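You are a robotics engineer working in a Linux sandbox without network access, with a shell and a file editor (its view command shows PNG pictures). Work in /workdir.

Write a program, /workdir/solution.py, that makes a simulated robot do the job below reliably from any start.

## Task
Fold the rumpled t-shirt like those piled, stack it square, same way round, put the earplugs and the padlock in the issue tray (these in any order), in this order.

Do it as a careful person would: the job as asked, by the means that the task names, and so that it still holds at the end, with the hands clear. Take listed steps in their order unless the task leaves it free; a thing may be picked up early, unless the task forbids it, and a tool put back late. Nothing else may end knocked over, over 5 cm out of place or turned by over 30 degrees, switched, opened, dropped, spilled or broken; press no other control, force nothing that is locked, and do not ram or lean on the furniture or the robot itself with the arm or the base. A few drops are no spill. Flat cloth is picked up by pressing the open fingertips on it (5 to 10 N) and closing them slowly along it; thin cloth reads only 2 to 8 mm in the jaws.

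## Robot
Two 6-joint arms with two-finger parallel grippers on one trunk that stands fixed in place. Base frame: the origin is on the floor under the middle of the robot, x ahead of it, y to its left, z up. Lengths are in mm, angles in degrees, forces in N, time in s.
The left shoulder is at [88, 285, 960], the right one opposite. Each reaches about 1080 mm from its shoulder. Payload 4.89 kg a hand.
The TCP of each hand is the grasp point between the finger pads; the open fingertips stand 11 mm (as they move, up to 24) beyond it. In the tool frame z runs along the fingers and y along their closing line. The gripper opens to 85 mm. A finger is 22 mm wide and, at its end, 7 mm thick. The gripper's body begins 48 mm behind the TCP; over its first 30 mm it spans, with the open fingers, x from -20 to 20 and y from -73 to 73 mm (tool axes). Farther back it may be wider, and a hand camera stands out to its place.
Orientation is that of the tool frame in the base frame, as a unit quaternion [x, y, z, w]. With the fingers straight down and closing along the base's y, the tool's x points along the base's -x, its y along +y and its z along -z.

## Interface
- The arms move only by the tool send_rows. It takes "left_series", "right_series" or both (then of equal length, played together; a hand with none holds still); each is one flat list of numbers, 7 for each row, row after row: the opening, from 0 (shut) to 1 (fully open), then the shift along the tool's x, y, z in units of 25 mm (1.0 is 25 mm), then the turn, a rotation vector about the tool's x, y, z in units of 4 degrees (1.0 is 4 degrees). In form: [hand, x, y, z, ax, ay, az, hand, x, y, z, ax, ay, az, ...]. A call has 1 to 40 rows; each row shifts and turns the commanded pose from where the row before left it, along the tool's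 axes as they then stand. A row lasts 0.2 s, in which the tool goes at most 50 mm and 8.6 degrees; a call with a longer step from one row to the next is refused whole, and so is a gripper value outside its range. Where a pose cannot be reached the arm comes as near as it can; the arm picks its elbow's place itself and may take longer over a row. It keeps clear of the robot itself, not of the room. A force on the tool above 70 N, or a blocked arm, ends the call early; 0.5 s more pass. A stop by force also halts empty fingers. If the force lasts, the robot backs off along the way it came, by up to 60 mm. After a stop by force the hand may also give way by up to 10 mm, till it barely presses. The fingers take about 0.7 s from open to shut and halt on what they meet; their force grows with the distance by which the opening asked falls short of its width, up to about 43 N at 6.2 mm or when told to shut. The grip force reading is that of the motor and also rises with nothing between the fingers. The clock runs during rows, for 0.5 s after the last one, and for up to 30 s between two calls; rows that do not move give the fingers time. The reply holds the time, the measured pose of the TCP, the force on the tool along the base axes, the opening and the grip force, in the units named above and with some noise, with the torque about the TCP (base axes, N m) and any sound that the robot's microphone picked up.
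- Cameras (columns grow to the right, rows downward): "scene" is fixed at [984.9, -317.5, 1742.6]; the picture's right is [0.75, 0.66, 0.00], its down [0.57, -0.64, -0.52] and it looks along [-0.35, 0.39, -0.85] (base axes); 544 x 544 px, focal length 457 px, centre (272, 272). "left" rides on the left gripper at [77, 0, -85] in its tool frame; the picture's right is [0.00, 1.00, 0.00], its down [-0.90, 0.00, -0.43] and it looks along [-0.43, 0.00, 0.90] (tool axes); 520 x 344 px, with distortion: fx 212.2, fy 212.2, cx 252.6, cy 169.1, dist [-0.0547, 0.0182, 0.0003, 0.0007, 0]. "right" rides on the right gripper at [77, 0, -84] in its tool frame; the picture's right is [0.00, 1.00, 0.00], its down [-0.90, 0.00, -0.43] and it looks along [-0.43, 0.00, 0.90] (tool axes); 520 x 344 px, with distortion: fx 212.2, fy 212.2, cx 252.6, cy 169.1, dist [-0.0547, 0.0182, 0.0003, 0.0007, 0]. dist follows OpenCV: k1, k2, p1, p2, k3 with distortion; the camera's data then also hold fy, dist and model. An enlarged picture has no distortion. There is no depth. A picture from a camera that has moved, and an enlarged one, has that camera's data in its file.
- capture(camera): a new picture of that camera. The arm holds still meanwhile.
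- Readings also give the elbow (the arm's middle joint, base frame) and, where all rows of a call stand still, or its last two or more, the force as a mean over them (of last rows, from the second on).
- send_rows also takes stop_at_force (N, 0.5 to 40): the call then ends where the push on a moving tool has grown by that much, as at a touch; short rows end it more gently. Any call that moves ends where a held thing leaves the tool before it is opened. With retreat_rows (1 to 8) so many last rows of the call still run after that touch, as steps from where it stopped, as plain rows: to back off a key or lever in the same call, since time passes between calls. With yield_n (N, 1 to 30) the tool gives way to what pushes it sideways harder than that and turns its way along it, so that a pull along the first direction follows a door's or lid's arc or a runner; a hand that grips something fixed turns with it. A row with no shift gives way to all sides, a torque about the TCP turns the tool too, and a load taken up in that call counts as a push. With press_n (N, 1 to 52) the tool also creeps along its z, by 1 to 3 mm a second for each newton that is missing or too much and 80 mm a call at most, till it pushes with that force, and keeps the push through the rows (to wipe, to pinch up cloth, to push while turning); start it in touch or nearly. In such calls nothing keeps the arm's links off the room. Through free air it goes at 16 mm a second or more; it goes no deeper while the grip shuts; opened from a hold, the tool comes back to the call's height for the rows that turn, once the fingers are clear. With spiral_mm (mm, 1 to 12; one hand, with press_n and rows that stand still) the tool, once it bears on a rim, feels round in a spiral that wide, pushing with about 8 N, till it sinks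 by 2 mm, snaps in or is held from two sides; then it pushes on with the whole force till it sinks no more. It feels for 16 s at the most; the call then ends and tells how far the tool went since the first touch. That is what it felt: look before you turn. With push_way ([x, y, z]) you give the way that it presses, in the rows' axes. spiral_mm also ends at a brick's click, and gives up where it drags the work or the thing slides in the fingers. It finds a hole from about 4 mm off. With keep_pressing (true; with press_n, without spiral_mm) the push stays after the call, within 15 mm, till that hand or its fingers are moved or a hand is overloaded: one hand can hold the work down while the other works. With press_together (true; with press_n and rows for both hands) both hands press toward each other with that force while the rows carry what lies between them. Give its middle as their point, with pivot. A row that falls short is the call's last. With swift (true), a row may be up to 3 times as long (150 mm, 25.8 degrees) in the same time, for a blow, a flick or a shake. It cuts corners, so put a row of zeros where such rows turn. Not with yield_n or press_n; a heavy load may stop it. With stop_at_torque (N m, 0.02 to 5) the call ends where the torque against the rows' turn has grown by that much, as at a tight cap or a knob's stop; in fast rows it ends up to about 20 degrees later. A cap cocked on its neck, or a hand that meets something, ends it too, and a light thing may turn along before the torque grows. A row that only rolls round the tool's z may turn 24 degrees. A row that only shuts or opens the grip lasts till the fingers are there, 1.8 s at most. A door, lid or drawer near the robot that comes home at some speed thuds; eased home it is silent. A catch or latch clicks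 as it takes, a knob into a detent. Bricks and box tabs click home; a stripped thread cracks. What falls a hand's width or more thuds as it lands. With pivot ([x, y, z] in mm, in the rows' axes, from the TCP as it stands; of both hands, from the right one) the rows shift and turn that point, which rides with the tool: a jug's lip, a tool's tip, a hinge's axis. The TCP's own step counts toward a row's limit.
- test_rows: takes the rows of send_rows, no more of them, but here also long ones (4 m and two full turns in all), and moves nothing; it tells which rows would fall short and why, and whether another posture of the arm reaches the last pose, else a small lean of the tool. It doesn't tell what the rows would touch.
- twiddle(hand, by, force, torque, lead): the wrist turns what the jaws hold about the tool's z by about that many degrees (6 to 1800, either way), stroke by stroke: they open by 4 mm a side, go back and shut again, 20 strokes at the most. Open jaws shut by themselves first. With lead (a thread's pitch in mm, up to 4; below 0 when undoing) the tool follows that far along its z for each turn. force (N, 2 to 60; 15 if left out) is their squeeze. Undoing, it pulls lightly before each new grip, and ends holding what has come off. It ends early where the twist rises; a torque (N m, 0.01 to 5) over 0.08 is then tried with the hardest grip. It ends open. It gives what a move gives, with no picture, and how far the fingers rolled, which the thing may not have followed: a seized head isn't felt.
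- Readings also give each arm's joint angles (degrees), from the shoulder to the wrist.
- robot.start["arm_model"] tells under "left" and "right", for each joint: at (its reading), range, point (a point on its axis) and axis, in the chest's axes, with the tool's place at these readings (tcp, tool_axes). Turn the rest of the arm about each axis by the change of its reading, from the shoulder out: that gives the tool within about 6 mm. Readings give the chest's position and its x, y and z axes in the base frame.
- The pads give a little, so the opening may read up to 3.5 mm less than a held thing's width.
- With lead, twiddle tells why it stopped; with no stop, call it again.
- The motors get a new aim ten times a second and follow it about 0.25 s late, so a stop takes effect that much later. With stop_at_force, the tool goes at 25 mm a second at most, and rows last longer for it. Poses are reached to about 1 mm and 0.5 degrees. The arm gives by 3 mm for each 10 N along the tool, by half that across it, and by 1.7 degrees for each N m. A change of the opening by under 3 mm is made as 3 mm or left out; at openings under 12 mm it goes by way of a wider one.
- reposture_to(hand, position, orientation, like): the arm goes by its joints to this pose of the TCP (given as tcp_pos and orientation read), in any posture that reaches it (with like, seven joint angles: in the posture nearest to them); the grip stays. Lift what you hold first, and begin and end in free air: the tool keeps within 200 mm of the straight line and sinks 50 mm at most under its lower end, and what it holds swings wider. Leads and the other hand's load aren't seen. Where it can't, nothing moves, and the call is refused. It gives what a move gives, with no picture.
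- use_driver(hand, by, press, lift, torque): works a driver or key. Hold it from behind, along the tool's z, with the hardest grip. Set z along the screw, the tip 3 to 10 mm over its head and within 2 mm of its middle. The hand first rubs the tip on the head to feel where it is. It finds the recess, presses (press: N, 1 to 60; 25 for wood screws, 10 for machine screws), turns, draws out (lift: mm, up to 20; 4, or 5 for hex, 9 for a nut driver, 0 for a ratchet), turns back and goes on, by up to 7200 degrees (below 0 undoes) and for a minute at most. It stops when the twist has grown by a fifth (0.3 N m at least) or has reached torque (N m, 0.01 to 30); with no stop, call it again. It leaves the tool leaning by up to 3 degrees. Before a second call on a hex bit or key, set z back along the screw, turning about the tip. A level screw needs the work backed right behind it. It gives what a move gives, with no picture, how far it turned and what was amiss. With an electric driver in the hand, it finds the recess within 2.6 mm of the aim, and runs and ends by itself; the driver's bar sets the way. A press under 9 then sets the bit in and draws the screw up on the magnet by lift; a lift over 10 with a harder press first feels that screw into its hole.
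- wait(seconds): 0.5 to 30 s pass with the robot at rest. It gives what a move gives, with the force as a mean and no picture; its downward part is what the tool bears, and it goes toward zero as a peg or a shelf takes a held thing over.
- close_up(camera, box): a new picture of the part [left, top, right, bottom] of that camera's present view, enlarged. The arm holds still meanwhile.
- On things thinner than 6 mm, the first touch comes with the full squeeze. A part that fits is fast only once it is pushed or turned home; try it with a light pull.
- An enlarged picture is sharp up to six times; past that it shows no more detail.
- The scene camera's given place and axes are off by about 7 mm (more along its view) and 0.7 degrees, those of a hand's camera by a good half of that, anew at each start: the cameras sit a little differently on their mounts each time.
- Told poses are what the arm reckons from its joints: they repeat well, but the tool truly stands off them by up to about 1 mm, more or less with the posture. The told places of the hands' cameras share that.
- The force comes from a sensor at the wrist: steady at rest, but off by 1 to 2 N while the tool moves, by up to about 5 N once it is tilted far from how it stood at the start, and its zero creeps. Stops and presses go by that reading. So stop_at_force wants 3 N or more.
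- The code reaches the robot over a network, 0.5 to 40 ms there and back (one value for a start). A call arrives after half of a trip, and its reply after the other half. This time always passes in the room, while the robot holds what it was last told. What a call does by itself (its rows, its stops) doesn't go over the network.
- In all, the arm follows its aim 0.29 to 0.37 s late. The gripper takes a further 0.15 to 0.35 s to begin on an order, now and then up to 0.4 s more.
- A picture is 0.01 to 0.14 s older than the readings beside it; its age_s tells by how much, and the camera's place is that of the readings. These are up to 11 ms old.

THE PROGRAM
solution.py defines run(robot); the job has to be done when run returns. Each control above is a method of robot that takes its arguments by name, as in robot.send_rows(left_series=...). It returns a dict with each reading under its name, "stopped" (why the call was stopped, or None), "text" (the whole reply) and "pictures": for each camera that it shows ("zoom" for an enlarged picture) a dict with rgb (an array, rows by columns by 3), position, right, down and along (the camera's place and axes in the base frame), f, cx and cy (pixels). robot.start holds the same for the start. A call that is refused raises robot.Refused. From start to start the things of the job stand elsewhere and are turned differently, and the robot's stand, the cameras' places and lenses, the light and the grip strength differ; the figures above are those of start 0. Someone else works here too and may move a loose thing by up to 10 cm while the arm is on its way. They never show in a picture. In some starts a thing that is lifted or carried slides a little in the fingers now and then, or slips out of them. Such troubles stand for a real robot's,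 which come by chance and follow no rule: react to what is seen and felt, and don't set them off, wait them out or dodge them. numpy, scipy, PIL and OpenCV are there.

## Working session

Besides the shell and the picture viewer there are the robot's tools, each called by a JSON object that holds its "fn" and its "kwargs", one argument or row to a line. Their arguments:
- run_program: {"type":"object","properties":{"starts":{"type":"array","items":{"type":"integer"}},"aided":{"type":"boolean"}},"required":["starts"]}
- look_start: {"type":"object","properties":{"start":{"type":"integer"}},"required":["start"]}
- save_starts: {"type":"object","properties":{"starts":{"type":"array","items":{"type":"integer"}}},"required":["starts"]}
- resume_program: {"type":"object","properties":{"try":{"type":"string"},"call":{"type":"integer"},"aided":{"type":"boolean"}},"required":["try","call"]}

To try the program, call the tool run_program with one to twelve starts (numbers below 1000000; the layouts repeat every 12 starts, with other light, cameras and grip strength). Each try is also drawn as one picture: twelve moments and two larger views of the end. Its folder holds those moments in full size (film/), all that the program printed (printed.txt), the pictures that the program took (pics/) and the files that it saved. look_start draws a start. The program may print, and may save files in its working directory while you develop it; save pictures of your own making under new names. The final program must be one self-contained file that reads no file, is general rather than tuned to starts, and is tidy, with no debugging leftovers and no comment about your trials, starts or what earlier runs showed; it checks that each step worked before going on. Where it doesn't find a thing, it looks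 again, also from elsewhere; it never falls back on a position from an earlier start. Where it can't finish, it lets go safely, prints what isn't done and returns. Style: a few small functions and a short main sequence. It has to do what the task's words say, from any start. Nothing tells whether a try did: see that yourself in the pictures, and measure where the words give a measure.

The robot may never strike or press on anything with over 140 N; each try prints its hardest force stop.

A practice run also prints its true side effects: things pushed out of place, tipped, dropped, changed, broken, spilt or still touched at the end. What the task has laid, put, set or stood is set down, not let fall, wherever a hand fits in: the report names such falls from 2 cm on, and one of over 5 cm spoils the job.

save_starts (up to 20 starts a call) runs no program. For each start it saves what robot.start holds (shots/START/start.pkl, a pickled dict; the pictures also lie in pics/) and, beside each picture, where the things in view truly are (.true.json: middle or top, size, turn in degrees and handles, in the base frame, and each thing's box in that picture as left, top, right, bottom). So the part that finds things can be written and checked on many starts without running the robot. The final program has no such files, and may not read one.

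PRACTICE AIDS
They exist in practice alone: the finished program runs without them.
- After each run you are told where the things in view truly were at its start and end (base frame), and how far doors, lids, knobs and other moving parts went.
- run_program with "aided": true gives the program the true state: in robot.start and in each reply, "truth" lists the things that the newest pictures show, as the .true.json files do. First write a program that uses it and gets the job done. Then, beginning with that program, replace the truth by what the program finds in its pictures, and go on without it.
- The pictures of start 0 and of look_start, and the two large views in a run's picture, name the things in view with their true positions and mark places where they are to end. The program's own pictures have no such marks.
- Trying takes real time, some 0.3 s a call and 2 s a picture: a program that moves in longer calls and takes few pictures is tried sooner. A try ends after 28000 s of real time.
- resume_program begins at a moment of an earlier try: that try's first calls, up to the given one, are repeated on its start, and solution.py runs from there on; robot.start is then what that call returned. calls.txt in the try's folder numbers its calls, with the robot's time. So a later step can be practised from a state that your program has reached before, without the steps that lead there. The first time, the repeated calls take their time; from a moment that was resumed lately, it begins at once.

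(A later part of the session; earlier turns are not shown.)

{"fn": "run_program", "kwargs": {
  "starts": [12,13,14,15,16,17,18,19,20,21,22,23],
  "aided": true
}}

```text
start 12: the program ran to its end; ended at 195 s after 98 calls; force stops 1, the hardest at 70 N; side effects: shirt pile tipped; shirt pile tipped; shirt pile on the floor; shirt pile on the floor; lockout on the floor; shirt pile was pushed out of place; picture: runs/009_start12/film.png
truly, at the start (base frame, mm): rumpled orange t-shirt middle [859.0, 139.0, 759.0], its own corners (two of the hem, then the upper outer ends) [[758.0, 264.0, 743.0], [861.0, 79.0, 755.0], [821.0, 199.0, 741.0], [827.0, 369.0, 741.0]], the middle of its top edge [894.0, 227.0, 742.0], 26% lying open; earplugs middle [666.0, -253.0, 751.0], turned -71.0 degrees; issue tray top [812.0, 546.0, 744.0], turned -70.0 degrees; padlock middle [685.0, -85.0, 750.0], turned 17.0 degrees; issue tray middle [812.0, 546.0, 757.0], turned -70.0 degrees
truly, at the end (base frame, mm): rumpled orange t-shirt middle [801.0, 177.0, 752.0], its own corners (two of the hem, then the upper outer ends) [[788.0, 23.0, 742.0], [880.0, 46.0, 741.0], [776.0, 298.0, 741.0], [675.0, 275.0, 746.0]], the middle of its top edge [758.0, 334.0, 753.0], 27% lying open; earplugs middle [664.0, -565.0, 751.0], turned -90.0 degrees; issue tray top [812.0, 546.0, 744.0], turned -70.0 degrees; padlock middle [551.0, -452.0, 10.0], turned -14.0 degrees

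start 13: the program ran to its end; ended at 99 s after 44 calls; force stops 0; side effects: shirt pile is still touched; work shirt is still touched; picture: runs/009_start13/film.png
truly, at the start (base frame, mm): rumpled orange t-shirt middle [867.0, 0.0, 759.0], its own corners (two of the hem, then the upper outer ends) [[783.0, 136.0, 743.0], [863.0, -60.0, 755.0], [837.0, 64.0, 741.0], [865.0, 232.0, 741.0]], the middle of its top edge [913.0, 83.0, 742.0], 25% lying open; earplugs middle [752.0, -313.0, 751.0], turned -88.0 degrees; issue tray top [941.0, 336.0, 744.0], turned -92.0 degrees; padlock middle [712.0, -486.0, 750.0], turned -170.0 degrees
truly, at the end (base frame, mm): rumpled orange t-shirt middle [791.0, -59.0, 709.0], its own corners (two of the hem, then the upper outer ends) [[672.0, -391.0, 623.0], [1015.0, -374.0, 743.0], [1054.0, 166.0, 749.0], [645.0, 89.0, 481.0]], the middle of its top edge [763.0, 145.0, 748.0], 60% lying open; earplugs middle [710.0, -585.0, 751.0], turned -90.0 degrees; issue tray top [941.0, 336.0, 744.0], turned -92.0 degrees; padlock middle [709.0, -706.0, 750.0], turned 180.0 degrees; issue tray middle [941.0, 336.0, 757.0], turned -92.0 degrees; folded orange t-shirt middle [996.0, -511.0, 768.0], turned -86.0 degrees; folded orange t-shirt middle [1010.0, -514.0, 749.0], turned -88.0 degrees

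start 14: the program ran to its end; ended at 93 s after 44 calls; force stops 0; side effects: shirt pile was pushed out of place; shirt pile is still touched; work shirt is still touched; picture: runs/009_start14/film.png
truly, at the start (base frame, mm): rumpled orange t-shirt middle [821.0, 0.0, 759.0], its own corners (two of the hem, then the upper outer ends) [[756.0, 146.0, 743.0], [808.0, -59.0, 755.0], [800.0, 68.0, 741.0], [850.0, 230.0, 741.0]], the middle of its top edge [877.0, 75.0, 742.0], 26% lying open; earplugs middle [664.0, -359.0, 751.0], turned -95.0 degrees; issue tray top [810.0, 367.0, 744.0], turned -57.0 degrees; padlock middle [679.0, -541.0, 750.0], turned -178.0 degrees
truly, at the end (base frame, mm): rumpled orange t-shirt middle [750.0, -65.0, 713.0], its own corners (two of the hem, then the upper outer ends) [[631.0, -415.0, 651.0], [983.0, -344.0, 764.0], [1016.0, 167.0, 755.0], [603.0, 76.0, 481.0]], the middle of its top edge [720.0, 130.0, 767.0], 61% lying open; earplugs middle [674.0, -594.0, 751.0], turned -90.0 degrees; issue tray top [810.0, 367.0, 744.0], turned -57.0 degrees; padlock middle [674.0, -717.0, 750.0], turned -180.0 degrees; folded orange t-shirt middle [984.0, -488.0, 768.0], turned -97.0 degrees; folded orange t-shirt middle [997.0, -501.0, 749.0], turned -100.0 degrees; issue tray middle [810.0, 367.0, 757.0], turned -57.0 degrees

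start 15: the program ran to its end; ended at 93 s after 44 calls; force stops 1, the hardest at 74 N; side effects: shirt pile was pushed out of place; shirt pile is still touched; work shirt is still touched; picture: runs/009_start15/film.png
truly, at the start (base frame, mm): rumpled orange t-shirt middle [771.0, 103.0, 759.0], its own corners (two of the hem, then the upper outer ends) [[691.0, 241.0, 743.0], [764.0, 43.0, 755.0], [743.0, 168.0, 741.0], [776.0, 335.0, 741.0]], the middle of its top edge [819.0, 184.0, 742.0], 26% lying open; earplugs middle [630.0, -181.0, 751.0], turned -77.0 degrees; issue tray top [852.0, 445.0, 744.0], turned -107.0 degrees; padlock middle [636.0, -393.0, 750.0], turned -179.0 degrees; issue tray middle [852.0, 445.0, 757.0], turned -107.0 degrees; folded orange t-shirt middle [925.0, -392.0, 769.0], turned -86.0 degrees; folded orange t-shirt middle [941.0, -395.0, 749.0], turned -89.0 degrees
truly, at the end (base frame, mm): rumpled orange t-shirt middle [702.0, 46.0, 711.0], its own corners (two of the hem, then the upper outer ends) [[573.0, -306.0, 629.0], [924.0, -269.0, 792.0], [990.0, 250.0, 753.0], [546.0, 197.0, 486.0]], the middle of its top edge [667.0, 300.0, 757.0], 68% lying open; earplugs middle [627.0, -490.0, 751.0], turned -90.0 degrees; issue tray top [852.0, 445.0, 744.0], turned -107.0 degrees; padlock middle [627.0, -611.0, 750.0], turned 180.0 degrees; issue tray middle [852.0, 445.0, 757.0], turned -107.0 degrees; folded orange t-shirt middle [1003.0, -406.0, 749.0], turned -94.0 degrees; folded orange t-shirt middle [995.0, -396.0, 768.0], turned -93.0 degrees

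start 16: the program ran to its end; ended at 95 s after 44 calls; force stops 0; side effects: shirt pile was pushed out of place; shirt pile is still touched; work shirt is still touched; picture: runs/009_start16/film.png
truly, at the start (base frame, mm): rumpled orange t-shirt middle [777.0, -17.0, 759.0], its own corners (two of the hem, then the upper outer ends) [[667.0, 100.0, 743.0], [784.0, -77.0, 755.0], [735.0, 40.0, 741.0], [729.0, 210.0, 741.0]], the middle of its top edge [805.0, 73.0, 742.0], 26% lying open; earplugs middle [643.0, -306.0, 751.0], turned -99.0 degrees; issue tray top [751.0, 359.0, 744.0], turned -60.0 degrees; padlock middle [640.0, -533.0, 750.0], turned -169.0 degrees; issue tray middle [751.0, 359.0, 757.0], turned -60.0 degrees; folded orange t-shirt middle [897.0, -508.0, 769.0], turned -79.0 degrees; folded orange t-shirt middle [913.0, -506.0, 749.0], turned -81.0 degrees
truly, at the end (base frame, mm): rumpled orange t-shirt middle [684.0, -59.0, 704.0], its own corners (two of the hem, then the upper outer ends) [[561.0, -406.0, 592.0], [900.0, -377.0, 756.0], [960.0, 157.0, 751.0], [533.0, 108.0, 471.0]], the middle of its top edge [639.0, 143.0, 742.0], 60% lying open; earplugs middle [613.0, -611.0, 751.0], turned -90.0 degrees; issue tray top [751.0, 359.0, 744.0], turned -60.0 degrees; padlock middle [622.0, -454.0, 750.0], turned -170.0 degrees; folded orange t-shirt middle [965.0, -511.0, 768.0], turned -83.0 degrees; folded orange t-shirt middle [978.0, -508.0, 749.0], turned -85.0 degrees; issue tray middle [751.0, 359.0, 757.0], turned -60.0 degrees

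start 17: the program ran to its end; ended at 99 s after 44 calls; force stops 0; side effects: shirt pile was pushed out of place; shirt pile is still touched; work shirt is still touched; picture: runs/009_start17/film.png
truly, at the start (base frame, mm): rumpled orange t-shirt middle [726.0, 194.0, 759.0], its own corners (two of the hem, then the upper outer ends) [[620.0, 313.0, 743.0], [732.0, 133.0, 755.0], [686.0, 252.0, 741.0], [685.0, 422.0, 741.0]], the middle of its top edge [757.0, 283.0, 742.0], 26% lying open; earplugs middle [621.0, -187.0, 751.0], turned -90.0 degrees; issue tray top [769.0, 557.0, 744.0], turned -72.0 degrees; padlock middle [619.0, -295.0, 750.0], turned -178.0 degrees; issue tray middle [769.0, 557.0, 757.0], turned -72.0 degrees; folded orange t-shirt middle [860.0, -294.0, 769.0], turned -92.0 degrees
truly, at the end (base frame, mm): rumpled orange t-shirt middle [696.0, 158.0, 744.0], its own corners (two of the hem, then the upper outer ends) [[569.0, -94.0, 589.0], [867.0, -152.0, 795.0], [962.0, 359.0, 746.0], [567.0, 388.0, 750.0]], the middle of its top edge [652.0, 287.0, 742.0], 56% lying open; earplugs middle [617.0, -401.0, 751.0], turned -90.0 degrees; issue tray top [769.0, 557.0, 744.0], turned -72.0 degrees; padlock middle [618.0, -521.0, 750.0], turned -180.0 degrees; folded orange t-shirt middle [923.0, -294.0, 768.0], turned -92.0 degrees; folded orange t-shirt middle [936.0, -305.0, 749.0], turned -95.0 degrees; issue tray middle [769.0, 557.0, 757.0], turned -72.0 degrees

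start 18: the program ran to its end; ended at 89 s after 44 calls; force stops 0; side effects: issue tray is still touched; picture: runs/009_start18/film.png
truly, at the start (base frame, mm): rumpled orange t-shirt middle [846.0, 115.0, 759.0], its own corners (two of the hem, then the upper outer ends) [[754.0, 246.0, 743.0], [844.0, 54.0, 755.0], [812.0, 177.0, 741.0], [830.0, 346.0, 741.0]], the middle of its top edge [886.0, 200.0, 742.0], 26% lying open; earplugs middle [697.0, -318.0, 751.0], turned -79.0 degrees; issue tray top [881.0, 445.0, 744.0], turned -83.0 degrees; padlock middle [707.0, -433.0, 750.0], turned 176.0 degrees; issue tray middle [881.0, 445.0, 757.0], turned -83.0 degrees
truly, at the end (base frame, mm): rumpled orange t-shirt middle [738.0, 78.0, 704.0], its own corners (two of the hem, then the upper outer ends) [[608.0, -255.0, 597.0], [946.0, -252.0, 757.0], [1031.0, 270.0, 748.0], [622.0, 227.0, 469.0]], the middle of its top edge [708.0, 294.0, 742.0], 63% lying open; earplugs middle [666.0, -480.0, 751.0], turned -89.0 degrees; issue tray top [896.0, 447.0, 744.0], turned -83.0 degrees; issue tray middle [896.0, 447.0, 757.0], turned -83.0 degrees; folded orange t-shirt middle [1037.0, -413.0, 749.0], turned -99.0 degrees; folded orange t-shirt middle [1035.0, -402.0, 769.0], turned -96.0 degrees

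start 19: the program ran to its end; ended at 219 s after 109 calls; force stops 1, the hardest at 70 N; side effects: shirt pile tipped; shirt pile tipped; shirt pile on the floor; shirt pile on the floor; lockout on the floor; shirt pile was pushed out of place; picture: runs/009_start19/film.png
truly, at the start (base frame, mm): rumpled orange t-shirt middle [792.0, 136.0, 759.0], its own corners (two of the hem, then the upper outer ends) [[678.0, 249.0, 743.0], [802.0, 76.0, 755.0], [748.0, 191.0, 741.0], [736.0, 361.0, 741.0]], the middle of its top edge [817.0, 227.0, 742.0], 25% lying open; earplugs middle [675.0, -257.0, 751.0], turned 127.0 degrees; issue tray top [770.0, 555.0, 744.0], turned -90.0 degrees; padlock middle [686.0, -355.0, 750.0], turned -174.0 degrees; folded orange t-shirt middle [922.0, -350.0, 769.0], turned -87.0 degrees; issue tray middle [770.0, 555.0, 757.0], turned -90.0 degrees; folded orange t-shirt middle [939.0, -354.0, 749.0], turned -89.0 degrees
truly, at the end (base frame, mm): rumpled orange t-shirt middle [825.0, -105.0, 756.0], its own corners (two of the hem, then the upper outer ends) [[752.0, -78.0, 744.0], [1039.0, -200.0, 742.0], [858.0, 7.0, 744.0], [692.0, -64.0, 742.0]], the middle of its top edge [754.0, 60.0, 742.0], 34% lying open; earplugs middle [664.0, -536.0, 751.0], turned 90.0 degrees; issue tray top [770.0, 555.0, 744.0], turned -90.0 degrees; padlock middle [599.0, -359.0, 10.0], turned -122.0 degrees

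start 20: the program ran to its end; ended at 94 s after 45 calls; force stops 0; side effects: shirt pile was pushed out of place; shirt pile is still touched; work shirt is still touched; picture: runs/009_start20/film.png
truly, at the start (base frame, mm): rumpled orange t-shirt middle [728.0, 80.0, 759.0], its own corners (two of the hem, then the upper outer ends) [[628.0, 205.0, 743.0], [730.0, 20.0, 755.0], [690.0, 140.0, 741.0], [698.0, 311.0, 741.0]], the middle of its top edge [763.0, 168.0, 742.0], 25% lying open; earplugs middle [663.0, -265.0, 751.0], turned -82.0 degrees; issue tray top [820.0, 431.0, 744.0], turned -93.0 degrees; padlock middle [632.0, -387.0, 750.0], turned -178.0 degrees; folded orange t-shirt middle [897.0, -380.0, 769.0], turned -91.0 degrees; folded orange t-shirt middle [914.0, -390.0, 749.0], turned -94.0 degrees
truly, at the end (base frame, mm): rumpled orange t-shirt middle [687.0, 27.0, 707.0], its own corners (two of the hem, then the upper outer ends) [[575.0, -265.0, 595.0], [867.0, -309.0, 783.0], [963.0, 216.0, 761.0], [550.0, 167.0, 489.0]], the middle of its top edge [637.0, 260.0, 742.0], 61% lying open; earplugs middle [634.0, -339.0, 751.0], turned -112.0 degrees; issue tray top [820.0, 431.0, 744.0], turned -93.0 degrees; padlock middle [617.0, -606.0, 750.0], turned 180.0 degrees; folded orange t-shirt middle [974.0, -388.0, 749.0], turned -92.0 degrees; folded orange t-shirt middle [969.0, -380.0, 768.0], turned -89.0 degrees; issue tray middle [820.0, 431.0, 757.0], turned -93.0 degrees

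start 21: the program ran to its end; ended at 94 s after 44 calls; force stops 0; side effects: shirt pile is still touched; work shirt is still touched; picture: runs/009_start21/film.png
truly, at the start (base frame, mm): rumpled orange t-shirt middle [886.0, 98.0, 759.0], its own corners (two of the hem, then the upper outer ends) [[816.0, 242.0, 743.0], [876.0, 39.0, 755.0], [863.0, 165.0, 741.0], [908.0, 330.0, 741.0]], the middle of its top edge [940.0, 176.0, 742.0], 25% lying open; earplugs middle [723.0, -282.0, 751.0], turned -74.0 degrees; issue tray top [895.0, 442.0, 744.0], turned -113.0 degrees; padlock middle [725.0, -446.0, 750.0], turned -173.0 degrees
truly, at the end (base frame, mm): rumpled orange t-shirt middle [800.0, 70.0, 711.0], its own corners (two of the hem, then the upper outer ends) [[650.0, -250.0, 611.0], [1014.0, -252.0, 786.0], [1036.0, 246.0, 741.0], [658.0, 223.0, 493.0]], the middle of its top edge [764.0, 315.0, 772.0], 65% lying open; earplugs middle [717.0, -486.0, 751.0], turned -90.0 degrees; issue tray top [895.0, 442.0, 744.0], turned -113.0 degrees; padlock middle [717.0, -606.0, 750.0], turned -180.0 degrees; issue tray middle [895.0, 442.0, 757.0], turned -113.0 degrees; folded orange t-shirt middle [1030.0, -375.0, 768.0], turned -84.0 degrees; folded orange t-shirt middle [1041.0, -374.0, 749.0], turned -87.0 degrees

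start 22: the program ran to its end; ended at 206 s after 98 calls; force stops 1, the hardest at 71 N; side effects: ear plugs on the floor; shirt pile was pushed out of place; work shirt is still touched; picture: runs/009_start22/film.png
truly, at the start (base frame, mm): rumpled orange t-shirt middle [855.0, 205.0, 759.0], its own corners (two of the hem, then the upper outer ends) [[749.0, 325.0, 743.0], [860.0, 144.0, 755.0], [815.0, 263.0, 741.0], [814.0, 433.0, 741.0]], the middle of its top edge [887.0, 294.0, 742.0], 26% lying open; earplugs middle [745.0, -109.0, 751.0], turned -113.0 degrees; issue tray top [832.0, 600.0, 744.0], turned -64.0 degrees; padlock middle [762.0, -294.0, 750.0], turned 169.0 degrees
truly, at the end (base frame, mm): rumpled orange t-shirt middle [838.0, 112.0, 762.0], its own corners (two of the hem, then the upper outer ends) [[808.0, 55.0, 742.0], [982.0, 61.0, 756.0], [1002.0, 50.0, 744.0], [741.0, 127.0, 741.0]], the middle of its top edge [747.0, 122.0, 748.0], 16% lying open; earplugs middle [591.0, -387.0, 11.0], turned -84.0 degrees; issue tray top [832.0, 600.0, 744.0], turned -64.0 degrees; folded orange t-shirt middle [767.0, -197.0, 769.0], turned -85.0 degrees; folded orange t-shirt middle [782.0, -197.0, 749.0], turned -88.0 degrees

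start 23: the program ran to its end; ended at 99 s after 44 calls; force stops 0; side effects: shirt pile was pushed out of place; shirt pile is still touched; work shirt is still touched; picture: runs/009_start23/film.png
truly, at the start (base frame, mm): rumpled orange t-shirt middle [774.0, -9.0, 759.0], its own corners (two of the hem, then the upper outer ends) [[655.0, 98.0, 743.0], [787.0, -68.0, 755.0], [727.0, 44.0, 741.0], [706.0, 213.0, 741.0]], the middle of its top edge [795.0, 84.0, 742.0], 26% lying open; earplugs middle [649.0, -249.0, 751.0], turned 115.0 degrees; issue tray top [721.0, 385.0, 744.0], turned -57.0 degrees; padlock middle [628.0, -511.0, 750.0], turned 164.0 degrees; issue tray middle [721.0, 385.0, 757.0], turned -57.0 degrees
truly, at the end (base frame, mm): rumpled orange t-shirt middle [691.0, -61.0, 708.0], its own corners (two of the hem, then the upper outer ends) [[568.0, -392.0, 603.0], [903.0, -389.0, 752.0], [960.0, 162.0, 749.0], [542.0, 88.0, 486.0]], the middle of its top edge [664.0, 104.0, 742.0], 61% lying open; earplugs middle [620.0, -575.0, 751.0], turned 90.0 degrees; issue tray top [721.0, 385.0, 744.0], turned -57.0 degrees; folded orange t-shirt middle [999.0, -513.0, 749.0], turned -76.0 degrees; folded orange t-shirt middle [995.0, -511.0, 768.0], turned -73.0 degrees; issue tray middle [721.0, 385.0, 757.0], turned -57.0 degrees
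```

```bash
cd /workdir; for k in 12 19 22; do echo "== $k"; sed 's/wall=[0-9]* //' runs/009_start$k/log.txt | cut -c1-250 | head -60; done; for k in 13 14 15 16 17 18 20 21 23; do echo == $k;  grep -E "dragged|stopped|short|seam|taut|shut" runs/009_start$k/log.txt | sed 's/wall=[0-9]* //' | cut -c1-220; done
```

```text
== 12
layout 0 dragy 0 lift2 150 lift3 170 inset 12 S
#16 dragged t=34.3 | l [690, 330, 1255] F [0, 0, 0] w 85.1 g 0.0 | r [1078, -356, 798] F [-1, 0, -1] w 83.2 g 0.0
#20 touch t=44.1 | l [934, 336, 766] F [0, 0, 2] w 47.3 g 0.5 | r [620, -149, 1098] F [0, 0, 0] w 83.2 g 0.1
#21 shut t=47.1 | l [934, 336, 768] F [-2, 0, 8] w 4.8 g 27.1 | r [620, -149, 1098] F [0, 0, 0] w 83.2 g 0.0
    lifted own [[734, 272, 742], [881, 122, 758], [816, 223, 741], [991, 443, 890]] neck [932, 363, 796] open 0.26 top 1003.0
#27 touch t=55.3 | l [984, 384, 997] F [0, 1, -1] w 4.4 g 26.9 | r [756, 257, 768] F [-1, 0, 1] w 38.7 g 0.1
#28 shut t=56.7 | l [984, 384, 997] F [0, 1, 0] w 4.4 g 27.1 | r [758, 257, 770] F [1, -1, 8] w 2.4 g 26.7
#32 taut t=65.2 | l [851, 366, 1333] F [1, -5, 0] w 4.8 g 27.2 | r [851, -180, 1328] F [-2, 7, -3] w 3.3 g 26.6
    hang own [[867, -168, 1300], [874, -152, 841], [923, 342, 797], [871, 386, 1240]] neck [836, 376, 1136] open 0.09 top 1350.0
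X 1065 seam 1000
#34 laid t=73.5 | l [569, 357, 700] F [1, -7, 1] w 4.8 g 26.9 | r [571, -197, 702] F [-1, 8, 0] w 2.4 g 26.3
    spread own [[627, -183, 612], [968, -175, 750], [1021, 375, 743], [588, 313, 465]] neck [682, 337, 742] open 0.61 top 788.0
seam [964.  -3.] 93.87440671248439 A [832. 363.] B [ 867. -157.]
#43 touch t=86.8 | l [829, 372, 770] F [0, 0, 1] w 42.9 g 0.0 | r [866, -160, 766] F [-1, 0, 2] w 43.1 g 0.2
#44 shut t=89.7 | l [830, 372, 770] F [0, -1, 8] w 3.5 g 26.8 | r [866, -159, 768] F [-1, 0, 6] w 4.0 g 26.9
#47 taut t=98.2 | l [554, 415, 1197] F [0, -4, -1] w 3.3 g 27.4 | r [554, -179, 1198] F [0, 5, 0] w 4.0 g 26.9
    hang2 own [[556, -181, 814], [566, -176, 1095], [619, 341, 1025], [521, 332, 679]] neck [580, 413, 1009] open 0.1 top 1189.0
  stopped: stopped in row 27 (right hand): the force on the tool passed its limit at 70 N (the readings are fro
#49 laid2 t=104.3 | l [916, 362, 781] F [0, -3, 0] w 3.3 g 27.3 | r [916, -227, 803] F [-2, 4, 3] w 4.0 g 26.8
    fold1 own [[618, -240, 682], [869, -229, 741], [775, 316, 741], [594, 286, 551]] neck [755, 347, 742] open 0.6 top 775.0
far fold [946.  93.] 89.84856000569847
A [667. 373.] B [ 679. -224.]
#58 touch t=118.7 | l [668, 373, 767] F [0, 1, 1] w 42.9 g 0.3 | r [680, -225, 766] F [0, 0, 2] w 43.1 g 0.1
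#59 shut t=124.9 | l [686, 373, 769] F [0, 0, 7] w 5.9 g 18.3 | r [698, -225, 768] F [1, 2, 7] w 4.8 g 8.2
#60 up t=128.7 | l [829, 377, 918] F [0, 0, 0] w 5.3 g 16.7 | r [841, -228, 918] F [0, 1, -1] w 4.4 g 7.0
#62 tucked t=131.7 | l [681, 377, 773] F [2, -1, 5] w 5.3 g 16.7 | r [693, -228, 770] F [1, 1, 3] w 4.4 g 7.7
    fold2 own [[780, -248, 742], [870, -230, 741], [774, 316, 741], [678, 283, 748]] neck [755, 347, 753] open 0.48 top 777.0
half [673.  45.] [942.  45.]
#72 touch t=145.4 | l [694, 45, 770] F [0, 2, 1] w 42.9 g 0.4 | r [920, 45, 770] F [-1, 0, 2] w 43.1 g 0.4
#73 shut t=148.9 | l [696, 63, 770] F [1, 3, 9] w 7.3 g 19.4 | r [921, 63, 771] F [0, 0, 8] w 3.3 g 26.3
d 150 h 190
#74 up t=151.9 | l [692, 196, 950] F [2, 2, 0] w 6.4 g 16.8 | r [923, 195, 950] F [-4, 1, -2] w 3.3 g 27.0
#76 tucked t=154.9 | l [692, 59, 778] F [1, 4, 8] w 6.8 g 17.4 | r [924, 60, 779] F [-1, 3, 7] w 3.3 g 27.2
    packet own [[789, 23, 742], [879, 52, 742], [776, 300, 741], [675, 278, 746]] neck [758, 339, 752] open 0.27 top 789.0
fold edge 32.0 top 402 [675.  62.] [938.  62.] x range 664 966
#86 dragged t=172.5 | l [690, 297, 1250] F [0, 0, 0] w 84.7 g 0.1 | r [758, -355, 790] F [22, 0, 56] w 85.6 g 1.2
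  short: {'right': array([ 758., -355.,  870.])} ['time: 173.5', "right joints allow a turn about the tool's z of: [180.0, -160.0]", 'stops so far: 1, the hardest at 70 N']
#90 dragged t=181.0 | l [691, 296, 1250] F [0, 0, 0] w 84.7 g 0.0 | r [773, -150, 787] F [1, -4, 9] w 86.5 g 1.8
pile [602.0, -168.0, 764.0] -80.0
#97 touch t=191.8 | l [696, 43, 777] F [0, 1, 2] w 42.9 g 0.1 | r [915, 46, 776] F [-2, 1, 3] w 42.9 g 0.1
#98 shut t=194.6 | l [698, 43, 774] F [0, 3, 6] w 0.0 g 21.6 | r [915, 47, 776] F [-3, 2, 6] w 4.4 g 26.6
#98 end t=194.6 | l [698, 43, 774] F [0, 3, 6] w 0.0 g 21.6 | r [915, 47, 776] F [-3, 2, 6] w 4.4 g 26.6
== 19
layout 7 dragy 60 lift2 150 lift3 300 inset 28 S
#11 dragged t=24.4 | l [689, 330, 1255] F [0, 0, 0] w 85.3 g 0.1 | r [1076, -350, 798] F [0, 0, -1] w 83.0 g 0.0
#15 touch t=34.6 | l [848, 337, 766] F [0, 0, 2] w 46.2 g 0.9 | r [620, -148, 1098] F [0, -1, 0] w 83.0 g 0.0
#16 shut t=37.3 | l [847, 337, 768] F [-2, 0, 6] w 4.4 g 36.8 | r [620, -148, 1098] F [0, -1, -1] w 83.0 g 0.0
    lifted own [[655, 253, 742], [815, 117, 757], [741, 212, 741], [880, 457, 893]] neck [837, 364, 794] open 0.26 top 1001.0
#22 touch t=45.5 | l [896, 390, 996] F [0, 0, -1] w 4.4 g 36.7 | r [678, 242, 765] F [0, 0, 2] w 38.4 g 0.0
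#23 shut t=47.6 | l [896, 390, 996] F [0, 0, -1] w 4.4 g 36.9 | r [679, 241, 766] F [2, -1, 8] w 2.0 g 37.0
#27 taut t=56.3 | l [850, 436, 1332] F [0, -8, -1] w 4.4 g 36.7 | r [851, -102, 1332] F [-1, 6, -1] w 2.4 g 36.9
    hang own [[868, -96, 1309], [876, -95, 853], [916, 414, 790], [877, 455, 1240]] neck [825, 438, 1127] open 0.09 top 1352.0
X 1050 seam 1000
#29 laid t=64.5 | l [572, 368, 699] F [1, -8, 0] w 4.4 g 36.7 | r [572, -177, 701] F [-1, 7, 1] w 2.0 g 36.6
    spread own [[620, -132, 595], [937, -165, 754], [1025, 386, 743], [596, 331, 470]] neck [702, 340, 742] open 0.59 top 779.0
seam [944.  24.] 86.42625367100109 A [860. 387.] B [ 827. -129.]
#38 touch t=78.3 | l [860, 399, 769] F [0, 0, 2] w 42.2 g 0.1 | r [827, -130, 765] F [0, -1, 2] w 43.2 g 0.5
#39 shut t=84.0 | l [860, 399, 770] F [-2, 0, 7] w 6.1 g 9.3 | r [828, -130, 767] F [-1, 0, 7] w 3.7 g 36.6
#42 taut t=92.8 | l [554, 454, 1197] F [0, -4, -1] w 4.1 g 36.9 | r [553, -137, 1197] F [0, 4, -1] w 3.7 g 37.3
    hang2 own [[554, -166, 833], [565, -129, 1084], [617, 413, 1042], [542, 327, 663]] neck [583, 407, 993] open 0.1 top 1189.0
#44 laid2 t=99.0 | l [920, 405, 775] F [-2, -4, 4] w 4.4 g 36.5 | r [920, -189, 774] F [-1, 4, 1] w 3.7 g 36.7
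    fold1 own [[604, -216, 706], [842, -166, 741], [797, 362, 741], [608, 285, 537]] neck [740, 371, 742] open 0.59 top 781.0
far fold [940. 108.] 89.48416092687089
A [664. 379.] B [ 672. -190.]
#53 touch t=113.0 | l [664, 379, 769] F [0, 0, 2] w 42.8 g 0.8 | r [672, -194, 764] F [-1, 0, 3] w 43.2 g 0.3
#54 shut t=119.3 | l [682, 379, 768] F [-1, 0, 7] w 7.1 g 9.2 | r [691, -194, 766] F [-1, 0, 6] w 4.4 g 6.5
#55 up t=122.4 | l [826, 382, 920] F [0, 0, 0] w 6.8 g 7.1 | r [835, -196, 917] F [0, 0, 0] w 4.4 g 5.6
#57 tucked t=125.3 | l [678, 382, 772] F [3, 0, 6] w 6.8 g 7.6 | r [685, -194, 770] F [1, 0, 3] w 4.8 g 6.6
    fold2 own [[756, -223, 742], [843, -166, 741], [797, 362, 741], [662, 305, 745]] neck [739, 371, 748] open 0.46 top 784.0
half [697.  53.] [936.  53.]
#67 touch t=140.1 | l [719, 53, 768] F [0, 0, 2] w 42.8 g 0.1 | r [914, 53, 768] F [0, 0, 2] w 42.8 g 0.0
#68 shut t=143.3 | l [721, 70, 768] F [0, 0, 8] w 3.7 g 36.3 | r [914, 71, 770] F [0, -2, 8] w 3.7 g 37.1
d 140 h 300
#69 up t=147.3 | l [718, 192, 1060] F [1, 0, -1] w 3.7 g 36.7 | r [919, 193, 1059] F [-2, -3, -2] w 3.1 g 37.1
#71 tucked t=151.0 | l [716, 67, 776] F [0, 2, 5] w 3.7 g 36.9 | r [917, 68, 777] F [-1, 1, 5] w 3.1 g 36.8
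    packet own [[745, 132, 742], [990, 131, 742], [897, 214, 742], [701, 166, 741]] neck [772, 307, 742] open 0.28 top 816.0
fold edge 42.0 top 344 [697.  72.] [986.  72.] x range 666 1006
  stopped: stopped in row 24 (right hand): the force on the tool passed its limit at 70 N (the readings are fro
#81 dragged t=169.6 | l [693, 301, 1251] F [0, 0, 0] w 85.3 g 0.1 | r [759, -349, 791] F [-2, 0, 4] w 85.7 g 0.4
#85 dragged t=178.6 | l [693, 301, 1251] F [0, 0, 0] w 85.3 g 0.1 | r [773, -139, 786] F [1, -6, 10] w 86.0 g 2.0
pile [608.0, -180.0, 768.0] -78.0
#92 touch t=190.0 | l [718, 68, 778] F [0, 0, 1] w 42.8 g 0.4 | r [965, 71, 768] F [0, -1, 0] w 42.8 g 0.0
#93 shut t=195.7 | l [721, 67, 773] F [-2, 1, 7] w 4.4 g 36.8 | r [968, 74, 767] F [-1, 1, 8] w 4.8 g 4.5
#94 slid t=201.4 | l [716, -241, 812] F [0, 1, 0] w 4.1 g 37.0 | r [966, -242, 809] F [0, -1, 0] w 3.1 g 36.9
    done own [[733, -75, 743], [1029, -209, 742], [850, 17, 741], [679, -58, 741]] neck [736, 72, 742] open 0.34 top 812.0
pile [608.0, -180.0, 768.0] [525.0, -183.0, 602.0]
#104 dragged t=215.4 | l [693, 302, 1253] F [0, 0, 0] w 85.3 g 0.2 | r [891, -169, 756] F [-3, 0, 8] w 86.0 g 1.7
    pressed own [[752, -78, 744], [1039, -200, 742], [858, 7, 744], [692, -64, 742]] neck [754, 60, 742] open 0.34 top 797.0
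pile [608.0, -180.0, 768.0] [525.0, -183.0, 602.0]
#109 end t=219.2 | l [694, 302, 1253] F [0, 0, 0] w 85.3 g 0.2 | r [689, -108, 1251] F [0, -1, -1] w 85.3 g 0.2
== 22
layout 10 dragy 60 lift2 190 lift3 170 inset 28 S
#16 dragged t=30.8 | l [690, 330, 1255] F [1, 0, 0] w 85.1 g 0.1 | r [1065, -279, 818] F [0, 1, 1] w 85.1 g 0.1
#20 touch t=40.8 | l [922, 402, 765] F [0, 0, 2] w 47.7 g 0.7 | r [618, -152, 1099] F [0, -1, 0] w 85.1 g 0.1
#21 shut t=42.9 | l [922, 402, 767] F [-1, -2, 7] w 4.8 g 24.7 | r [618, -152, 1100] F [0, 0, 0] w 85.1 g 0.1
    lifted own [[724, 333, 742], [877, 188, 757], [809, 287, 741], [974, 515, 890]] neck [910, 434, 807] open 0.26 top 1003.0
#27 touch t=52.5 | l [971, 453, 996] F [1, 0, 0] w 4.5 g 23.6 | r [744, 319, 768] F [0, 0, 3] w 38.4 g 0.2
#28 shut t=58.2 | l [971, 453, 996] F [1, 0, 0] w 4.5 g 24.0 | r [745, 319, 769] F [1, -1, 7] w 3.5 g 11.6
#32 taut t=67.0 | l [846, 446, 1331] F [2, -9, -1] w 4.8 g 24.3 | r [850, -93, 1333] F [0, 10, 2] w 3.2 g 36.9
    hang own [[863, -84, 1298], [869, -78, 844], [915, 430, 798], [871, 461, 1241]] neck [818, 428, 1136] open 0.09 top 1352.0
X 1050 seam 1000
#34 laid t=75.3 | l [609, 378, 699] F [1, -10, 1] w 4.8 g 24.8 | r [610, -171, 701] F [0, 10, 2] w 3.2 g 36.4
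    spread own [[669, -97, 555], [963, -141, 751], [1052, 397, 749], [631, 357, 451]] neck [729, 328, 742] open 0.52 top 778.0
seam [1007. -261.] 90.06987418349283 A [899. 373.] B [ 900. -118.]
#43 touch t=89.3 | l [898, 385, 768] F [0, 0, 2] w 42.9 g 0.0 | r [900, -123, 765] F [0, -1, 2] w 43.2 g 0.3
#44 shut t=95.0 | l [898, 385, 769] F [-1, 0, 7] w 3.5 g 36.3 | r [900, -123, 767] F [-2, 0, 7] w 6.1 g 3.7
#47 taut t=103.9 | l [591, 464, 1197] F [0, -4, 0] w 3.5 g 36.8 | r [592, -100, 1198] F [0, 4, 0] w 3.5 g 37.0
    hang2 own [[590, -74, 766], [605, -108, 1133], [643, 433, 1043], [559, 416, 649]] neck [614, 405, 979] open 0.09 top 1190.0
#49 laid2 t=110.0 | l [958, 417, 774] F [-2, -4, 2] w 3.5 g 37.3 | r [959, -148, 775] F [-1, 4, 1] w 3.5 g 36.7
    fold1 own [[646, -133, 632], [940, -142, 741], [834, 374, 741], [641, 383, 515]] neck [759, 345, 742] open 0.55 top 777.0
far fold [990.  78.] 89.09216119200356
A [716. 408.] B [ 720. -129.]
#58 touch t=123.8 | l [716, 410, 767] F [0, 0, 3] w 43.2 g 0.1 | r [721, -128, 765] F [-1, 0, 3] w 42.9 g 0.0
#59 shut t=130.1 | l [734, 410, 768] F [-1, 0, 7] w 4.5 g 37.2 | r [740, -129, 767] F [-1, 1, 6] w 4.8 g 8.4
#60 up t=133.6 | l [917, 411, 960] F [0, -1, 0] w 4.5 g 36.7 | r [922, -136, 958] F [-1, 0, 0] w 4.8 g 7.1
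#62 tucked t=136.9 | l [730, 413, 773] F [3, -1, 7] w 4.5 g 36.8 | r [733, -132, 770] F [1, 0, 2] w 4.8 g 7.2
    fold2 own [[860, -150, 742], [940, -141, 741], [834, 374, 741], [760, 376, 741]] neck [763, 343, 756] open 0.45 top 787.0
half [717.  95.] [990.  95.]
#72 touch t=151.1 | l [740, 96, 768] F [2, -1, 2] w 42.9 g 0.0 | r [968, 95, 768] F [0, 1, 4] w 43.2 g 0.3
#73 shut t=157.4 | l [742, 113, 769] F [4, 0, 8] w 5.1 g 37.0 | r [968, 114, 768] F [-1, 1, 8] w 2.4 g 15.9
d 10 h 330
#74 up t=161.7 | l [739, 105, 1089] F [3, -1, -1] w 4.8 g 37.1 | r [972, 103, 1091] F [-1, 2, 2] w 2.4 g 15.5
#76 tucked t=165.6 | l [737, 110, 779] F [2, 4, 11] w 4.8 g 37.0 | r [971, 109, 780] F [-1, 5, 11] w 2.4 g 16.1
    packet own [[810, 53, 743], [982, 61, 756], [1001, 50, 744], [741, 127, 741]] neck [747, 123, 748] open 0.15 top 821.0
fold edge 8.0 top 218 [719.  38.] [844.  38.] x range 698 1026
  stopped: stopped in row 22 (right hand): the force on the tool passed its limit at 71 N (the readings are fro
#86 dragged t=183.2 | l [693, 346, 1250] F [1, 0, 0] w 85.1 g 0.0 | r [807, -274, 792] F [-3, 2, 6] w 85.6 g 0.7
#90 dragged t=190.9 | l [693, 346, 1250] F [0, 0, 1] w 85.1 g 0.0 | r [812, -175, 786] F [3, -5, 9] w 86.1 g 2.7
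pile [767.0, -197.0, 769.0] -85.0
#97 touch t=200.2 | l [742, 37, 800] F [2, -1, 0] w 43.2 g 0.1 | r [821, 37, 788] F [0, 0, 2] w 42.9 g 0.5
#98 shut t=205.9 | l [752, 33, 776] F [0, 3, 5] w 0.0 g 24.3 | r [822, 36, 779] F [0, -4, 7] w 1.9 g 34.8
#98 end t=205.9 | l [752, 33, 776] F [0, 3, 5] w 0.0 g 24.3 | r [822, 36, 779] F [0, -4, 7] w 1.9 g 34.8
== 13
#16 dragged t=33.6 | l [690, 330, 1255] F [0, 0, 0] w 85.3 g 0.1 | r [1080, -511, 793] F [-1, 1, 2] w 85.3 g 0.8
#21 shut t=48.0 | l [966, 183, 768] F [-1, 1, 7] w 5.2 g 20.2 | r [618, -152, 1098] F [0, 0, 0] w 85.3 g 0.0
#28 shut t=62.0 | l [1017, 234, 996] F [1, 0, -2] w 4.9 g 19.8 | r [778, 130, 767] F [1, 0, 7] w 2.9 g 8.0
#32 taut t=71.0 | l [852, 214, 1332] F [2, -6, -2] w 5.2 g 20.1 | r [850, -330, 1330] F [1, 6, -2] w 2.9 g 8.2
X 1065 seam 1000
seam [1013. -345.] 88.07755897817611 A [923. 160.] B [ 895. -654.]
#44 shut t=98.5 | l [923, 167, 767] F [-2, 1, 7] w 4.1 g 7.9 | r [896, -658, 800] F [0, 0, 7] w 0.0 g 21.0
== 14
#16 dragged t=32.6 | l [690, 330, 1254] F [0, 0, 0] w 85.1 g 0.1 | r [1080, -486, 794] F [-1, 0, 1] w 83.2 g 0.4
#21 shut t=45.3 | l [945, 166, 768] F [-1, 0, 8] w 4.3 g 37.3 | r [619, -151, 1099] F [0, 0, 0] w 83.2 g 0.0
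#28 shut t=58.9 | l [995, 220, 996] F [1, 1, 1] w 4.0 g 37.5 | r [747, 144, 766] F [0, -1, 7] w 2.3 g 12.2
#32 taut t=67.6 | l [851, 259, 1331] F [1, -6, 0] w 4.3 g 38.1 | r [850, -289, 1330] F [0, 6, -2] w 2.3 g 11.7
X 1065 seam 1000
seam [1007. -458.] 89.98487711235937 A [900. 159.] B [ 900. -594.]
#44 shut t=93.4 | l [901, 164, 768] F [-1, -1, 7] w 3.2 g 38.2 | r [898, -598, 800] F [-4, 1, 7] w 0.0 g 27.4
== 15
#16 dragged t=30.6 | l [690, 330, 1255] F [-1, 0, 1] w 85.1 g 0.0 | r [1054, -393, 793] F [1, -1, 1] w 85.1 g 0.1
#21 shut t=42.3 | l [878, 284, 768] F [-2, 0, 6] w 4.9 g 20.6 | r [620, -149, 1099] F [0, 0, 1] w 85.1 g 0.0
#28 shut t=55.9 | l [926, 335, 997] F [-1, 0, -1] w 4.6 g 21.0 | r [688, 238, 766] F [0, -1, 6] w 2.7 g 5.8
#32 taut t=64.9 | l [850, 271, 1333] F [-2, -7, 0] w 5.7 g 20.7 | r [851, -279, 1330] F [2, 6, -1] w 2.3 g 21.3
X 1065 seam 965
  stopped: stopped in row 39 (left hand): the force on the tool passed its limit at 74 N (the readings are from
seam [930. -87.] 92.49454321759939 A [806. 313.] B [ 842. -514.]
#44 shut t=92.8 | l [807, 318, 767] F [-1, 0, 7] w 4.2 g 7.3 | r [841, -518, 800] F [-1, 1, 8] w 0.0 g 11.1
== 16
#16 dragged t=33.3 | l [690, 330, 1255] F [0, -1, 0] w 85.1 g 0.0 | r [1041, -509, 792] F [0, -1, 1] w 85.1 g 0.4
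#21 shut t=46.9 | l [840, 181, 768] F [-2, 0, 8] w 4.8 g 22.6 | r [618, -152, 1100] F [0, 0, 0] w 85.1 g 0.1
#28 shut t=60.5 | l [888, 232, 997] F [0, 0, -1] w 4.4 g 22.8 | r [665, 92, 767] F [2, -1, 8] w 3.2 g 7.9
#32 taut t=69.5 | l [850, 213, 1332] F [-1, -6, -2] w 4.4 g 23.3 | r [855, -334, 1329] F [1, 5, 0] w 3.7 g 8.8
X 1065 seam 950
seam [ 967. -489.] 90.12690904445117 A [858. 163.] B [ 860. -648.]
#44 shut t=94.7 | l [858, 169, 767] F [0, 0, 8] w 3.7 g 22.5 | r [858, -654, 800] F [-3, 0, 8] w 0.0 g 13.5
== 17
#16 dragged t=31.9 | l [690, 330, 1255] F [1, 0, 0] w 85.1 g 0.1 | r [1045, -294, 791] F [-2, -1, 3] w 85.1 g 0.2
#21 shut t=47.2 | l [794, 391, 768] F [-2, 0, 7] w 5.9 g 9.4 | r [618, -153, 1097] F [0, 0, -1] w 85.1 g 0.1
#28 shut t=62.0 | l [842, 441, 997] F [0, 0, -1] w 4.4 g 22.8 | r [617, 306, 766] F [-1, -2, 7] w 3.5 g 3.9
#32 taut t=72.1 | l [849, 445, 1333] F [1, -6, -2] w 4.8 g 22.9 | r [848, -96, 1330] F [0, 7, -1] w 2.4 g 22.9
X 1050 seam 955
seam [ 971. -261.] 90.07732388250352 A [863. 359.] B [ 864. -408.]
#44 shut t=98.9 | l [863, 370, 766] F [2, 1, 7] w 5.5 g 3.4 | r [865, -410, 800] F [3, 0, 6] w 0.0 g 13.4
== 18
#16 dragged t=30.9 | l [690, 330, 1255] F [0, 0, 0] w 85.3 g 0.2 | r [1080, -398, 793] F [-1, -1, 2] w 85.3 g 0.8
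#21 shut t=43.6 | l [935, 303, 767] F [-2, -1, 7] w 4.3 g 42.7 | r [619, -150, 1096] F [0, 0, 0] w 85.3 g 0.1
#28 shut t=57.3 | l [985, 355, 997] F [0, 0, 0] w 4.1 g 42.6 | r [750, 242, 768] F [-1, -1, 6] w 2.3 g 17.4
#32 taut t=66.2 | l [851, 289, 1333] F [-1, -8, 0] w 4.3 g 42.8 | r [850, -260, 1330] F [0, 8, -2] w 2.3 g 42.7
X 1065 seam 1000
seam [961. -78.] 90.22001550791241 A [852. 345.] B [ 854. -232.]
  short: {'left': array([852., 345., 785.]), 'right': array([ 854., -232.,  785.])} ['time: 85.4', "left joints allow a turn about the tool's z of: [260.0, -90.0]", "right joints allow a turn about the tool's z of: [260.
#44 shut t=89.1 | l [854, 355, 798] F [-1, 0, 6] w 0.0 g 33.4 | r [858, -237, 787] F [0, -1, 0] w 0.0 g 31.9
== 20
#16 dragged t=31.8 | l [690, 331, 1255] F [0, 0, 0] w 85.2 g 0.1 | r [1045, -379, 792] F [-2, 0, 3] w 83.6 g 0.6
#21 shut t=44.4 | l [804, 276, 768] F [-1, 1, 6] w 5.2 g 18.0 | r [619, -153, 1098] F [0, 0, 0] w 83.2 g 0.1
#28 shut t=59.5 | l [854, 325, 997] F [0, 0, -1] w 4.8 g 16.5 | r [621, 196, 766] F [2, -1, 8] w 3.6 g 7.4
#32 taut t=68.4 | l [848, 341, 1332] F [2, -6, -1] w 5.2 g 18.8 | r [856, -210, 1330] F [-1, 7, -2] w 2.3 g 25.9
X 1065 seam 955
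seam [ 971. -357.] 90.06987418349283 A [863. 251.] B [ 864. -510.]
#45 shut t=94.2 | l [863, 260, 766] F [-1, 1, 7] w 3.2 g 25.6 | r [862, -517, 800] F [0, 1, 7] w 0.0 g 15.8
== 21
#16 dragged t=31.8 | l [690, 330, 1255] F [0, 0, 0] w 85.3 g 0.0 | r [1081, -376, 794] F [0, -2, 2] w 83.2 g 0.4
#21 shut t=44.1 | l [1005, 270, 769] F [-1, 0, 7] w 4.1 g 33.0 | r [618, -150, 1098] F [0, -1, 0] w 82.9 g 0.1
#28 shut t=58.5 | l [1054, 322, 997] F [0, -1, -1] w 3.5 g 33.4 | r [812, 238, 768] F [1, 0, 8] w 2.9 g 5.4
#32 taut t=67.5 | l [851, 263, 1332] F [0, -4, -1] w 4.1 g 32.7 | r [852, -282, 1329] F [2, 3, -1] w 4.3 g 10.6
X 1065 seam 1000
seam [1007. -339.] 90.0 A [900. 328.] B [ 900. -525.]
#44 shut t=94.1 | l [902, 334, 767] F [0, 0, 8] w 5.2 g 3.7 | r [902, -528, 800] F [0, 0, 6] w 0.0 g 23.2
== 23
#16 dragged t=32.8 | l [690, 330, 1255] F [0, 0, 0] w 85.2 g 0.1 | r [1048, -507, 793] F [-1, 0, 0] w 85.2 g 0.7
#21 shut t=48.8 | l [818, 196, 768] F [-2, -1, 8] w 6.5 g 8.9 | r [618, -152, 1100] F [0, 0, 0] w 85.2 g 0.2
#28 shut t=62.8 | l [866, 247, 997] F [0, 0, -1] w 4.8 g 23.6 | r [654, 87, 766] F [1, 0, 6] w 3.5 g 7.6
#32 taut t=71.3 | l [847, 248, 1333] F [0, -9, 0] w 4.8 g 23.6 | r [850, -291, 1331] F [-1, 7, -2] w 3.5 g 24.2
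X 1065 seam 958
seam [ 975. -519.] 90.10601034366661 A [867. 163.] B [ 868. -678.]
#44 shut t=99.2 | l [864, 172, 767] F [-2, -1, 7] w 6.5 g 2.6 | r [865, -684, 800] F [0, -1, 7] w 0.0 g 14.0
```

```bash
cd /workdir; python dev/mos.py 009 1 3 2.4
```

```text
(no output)
```

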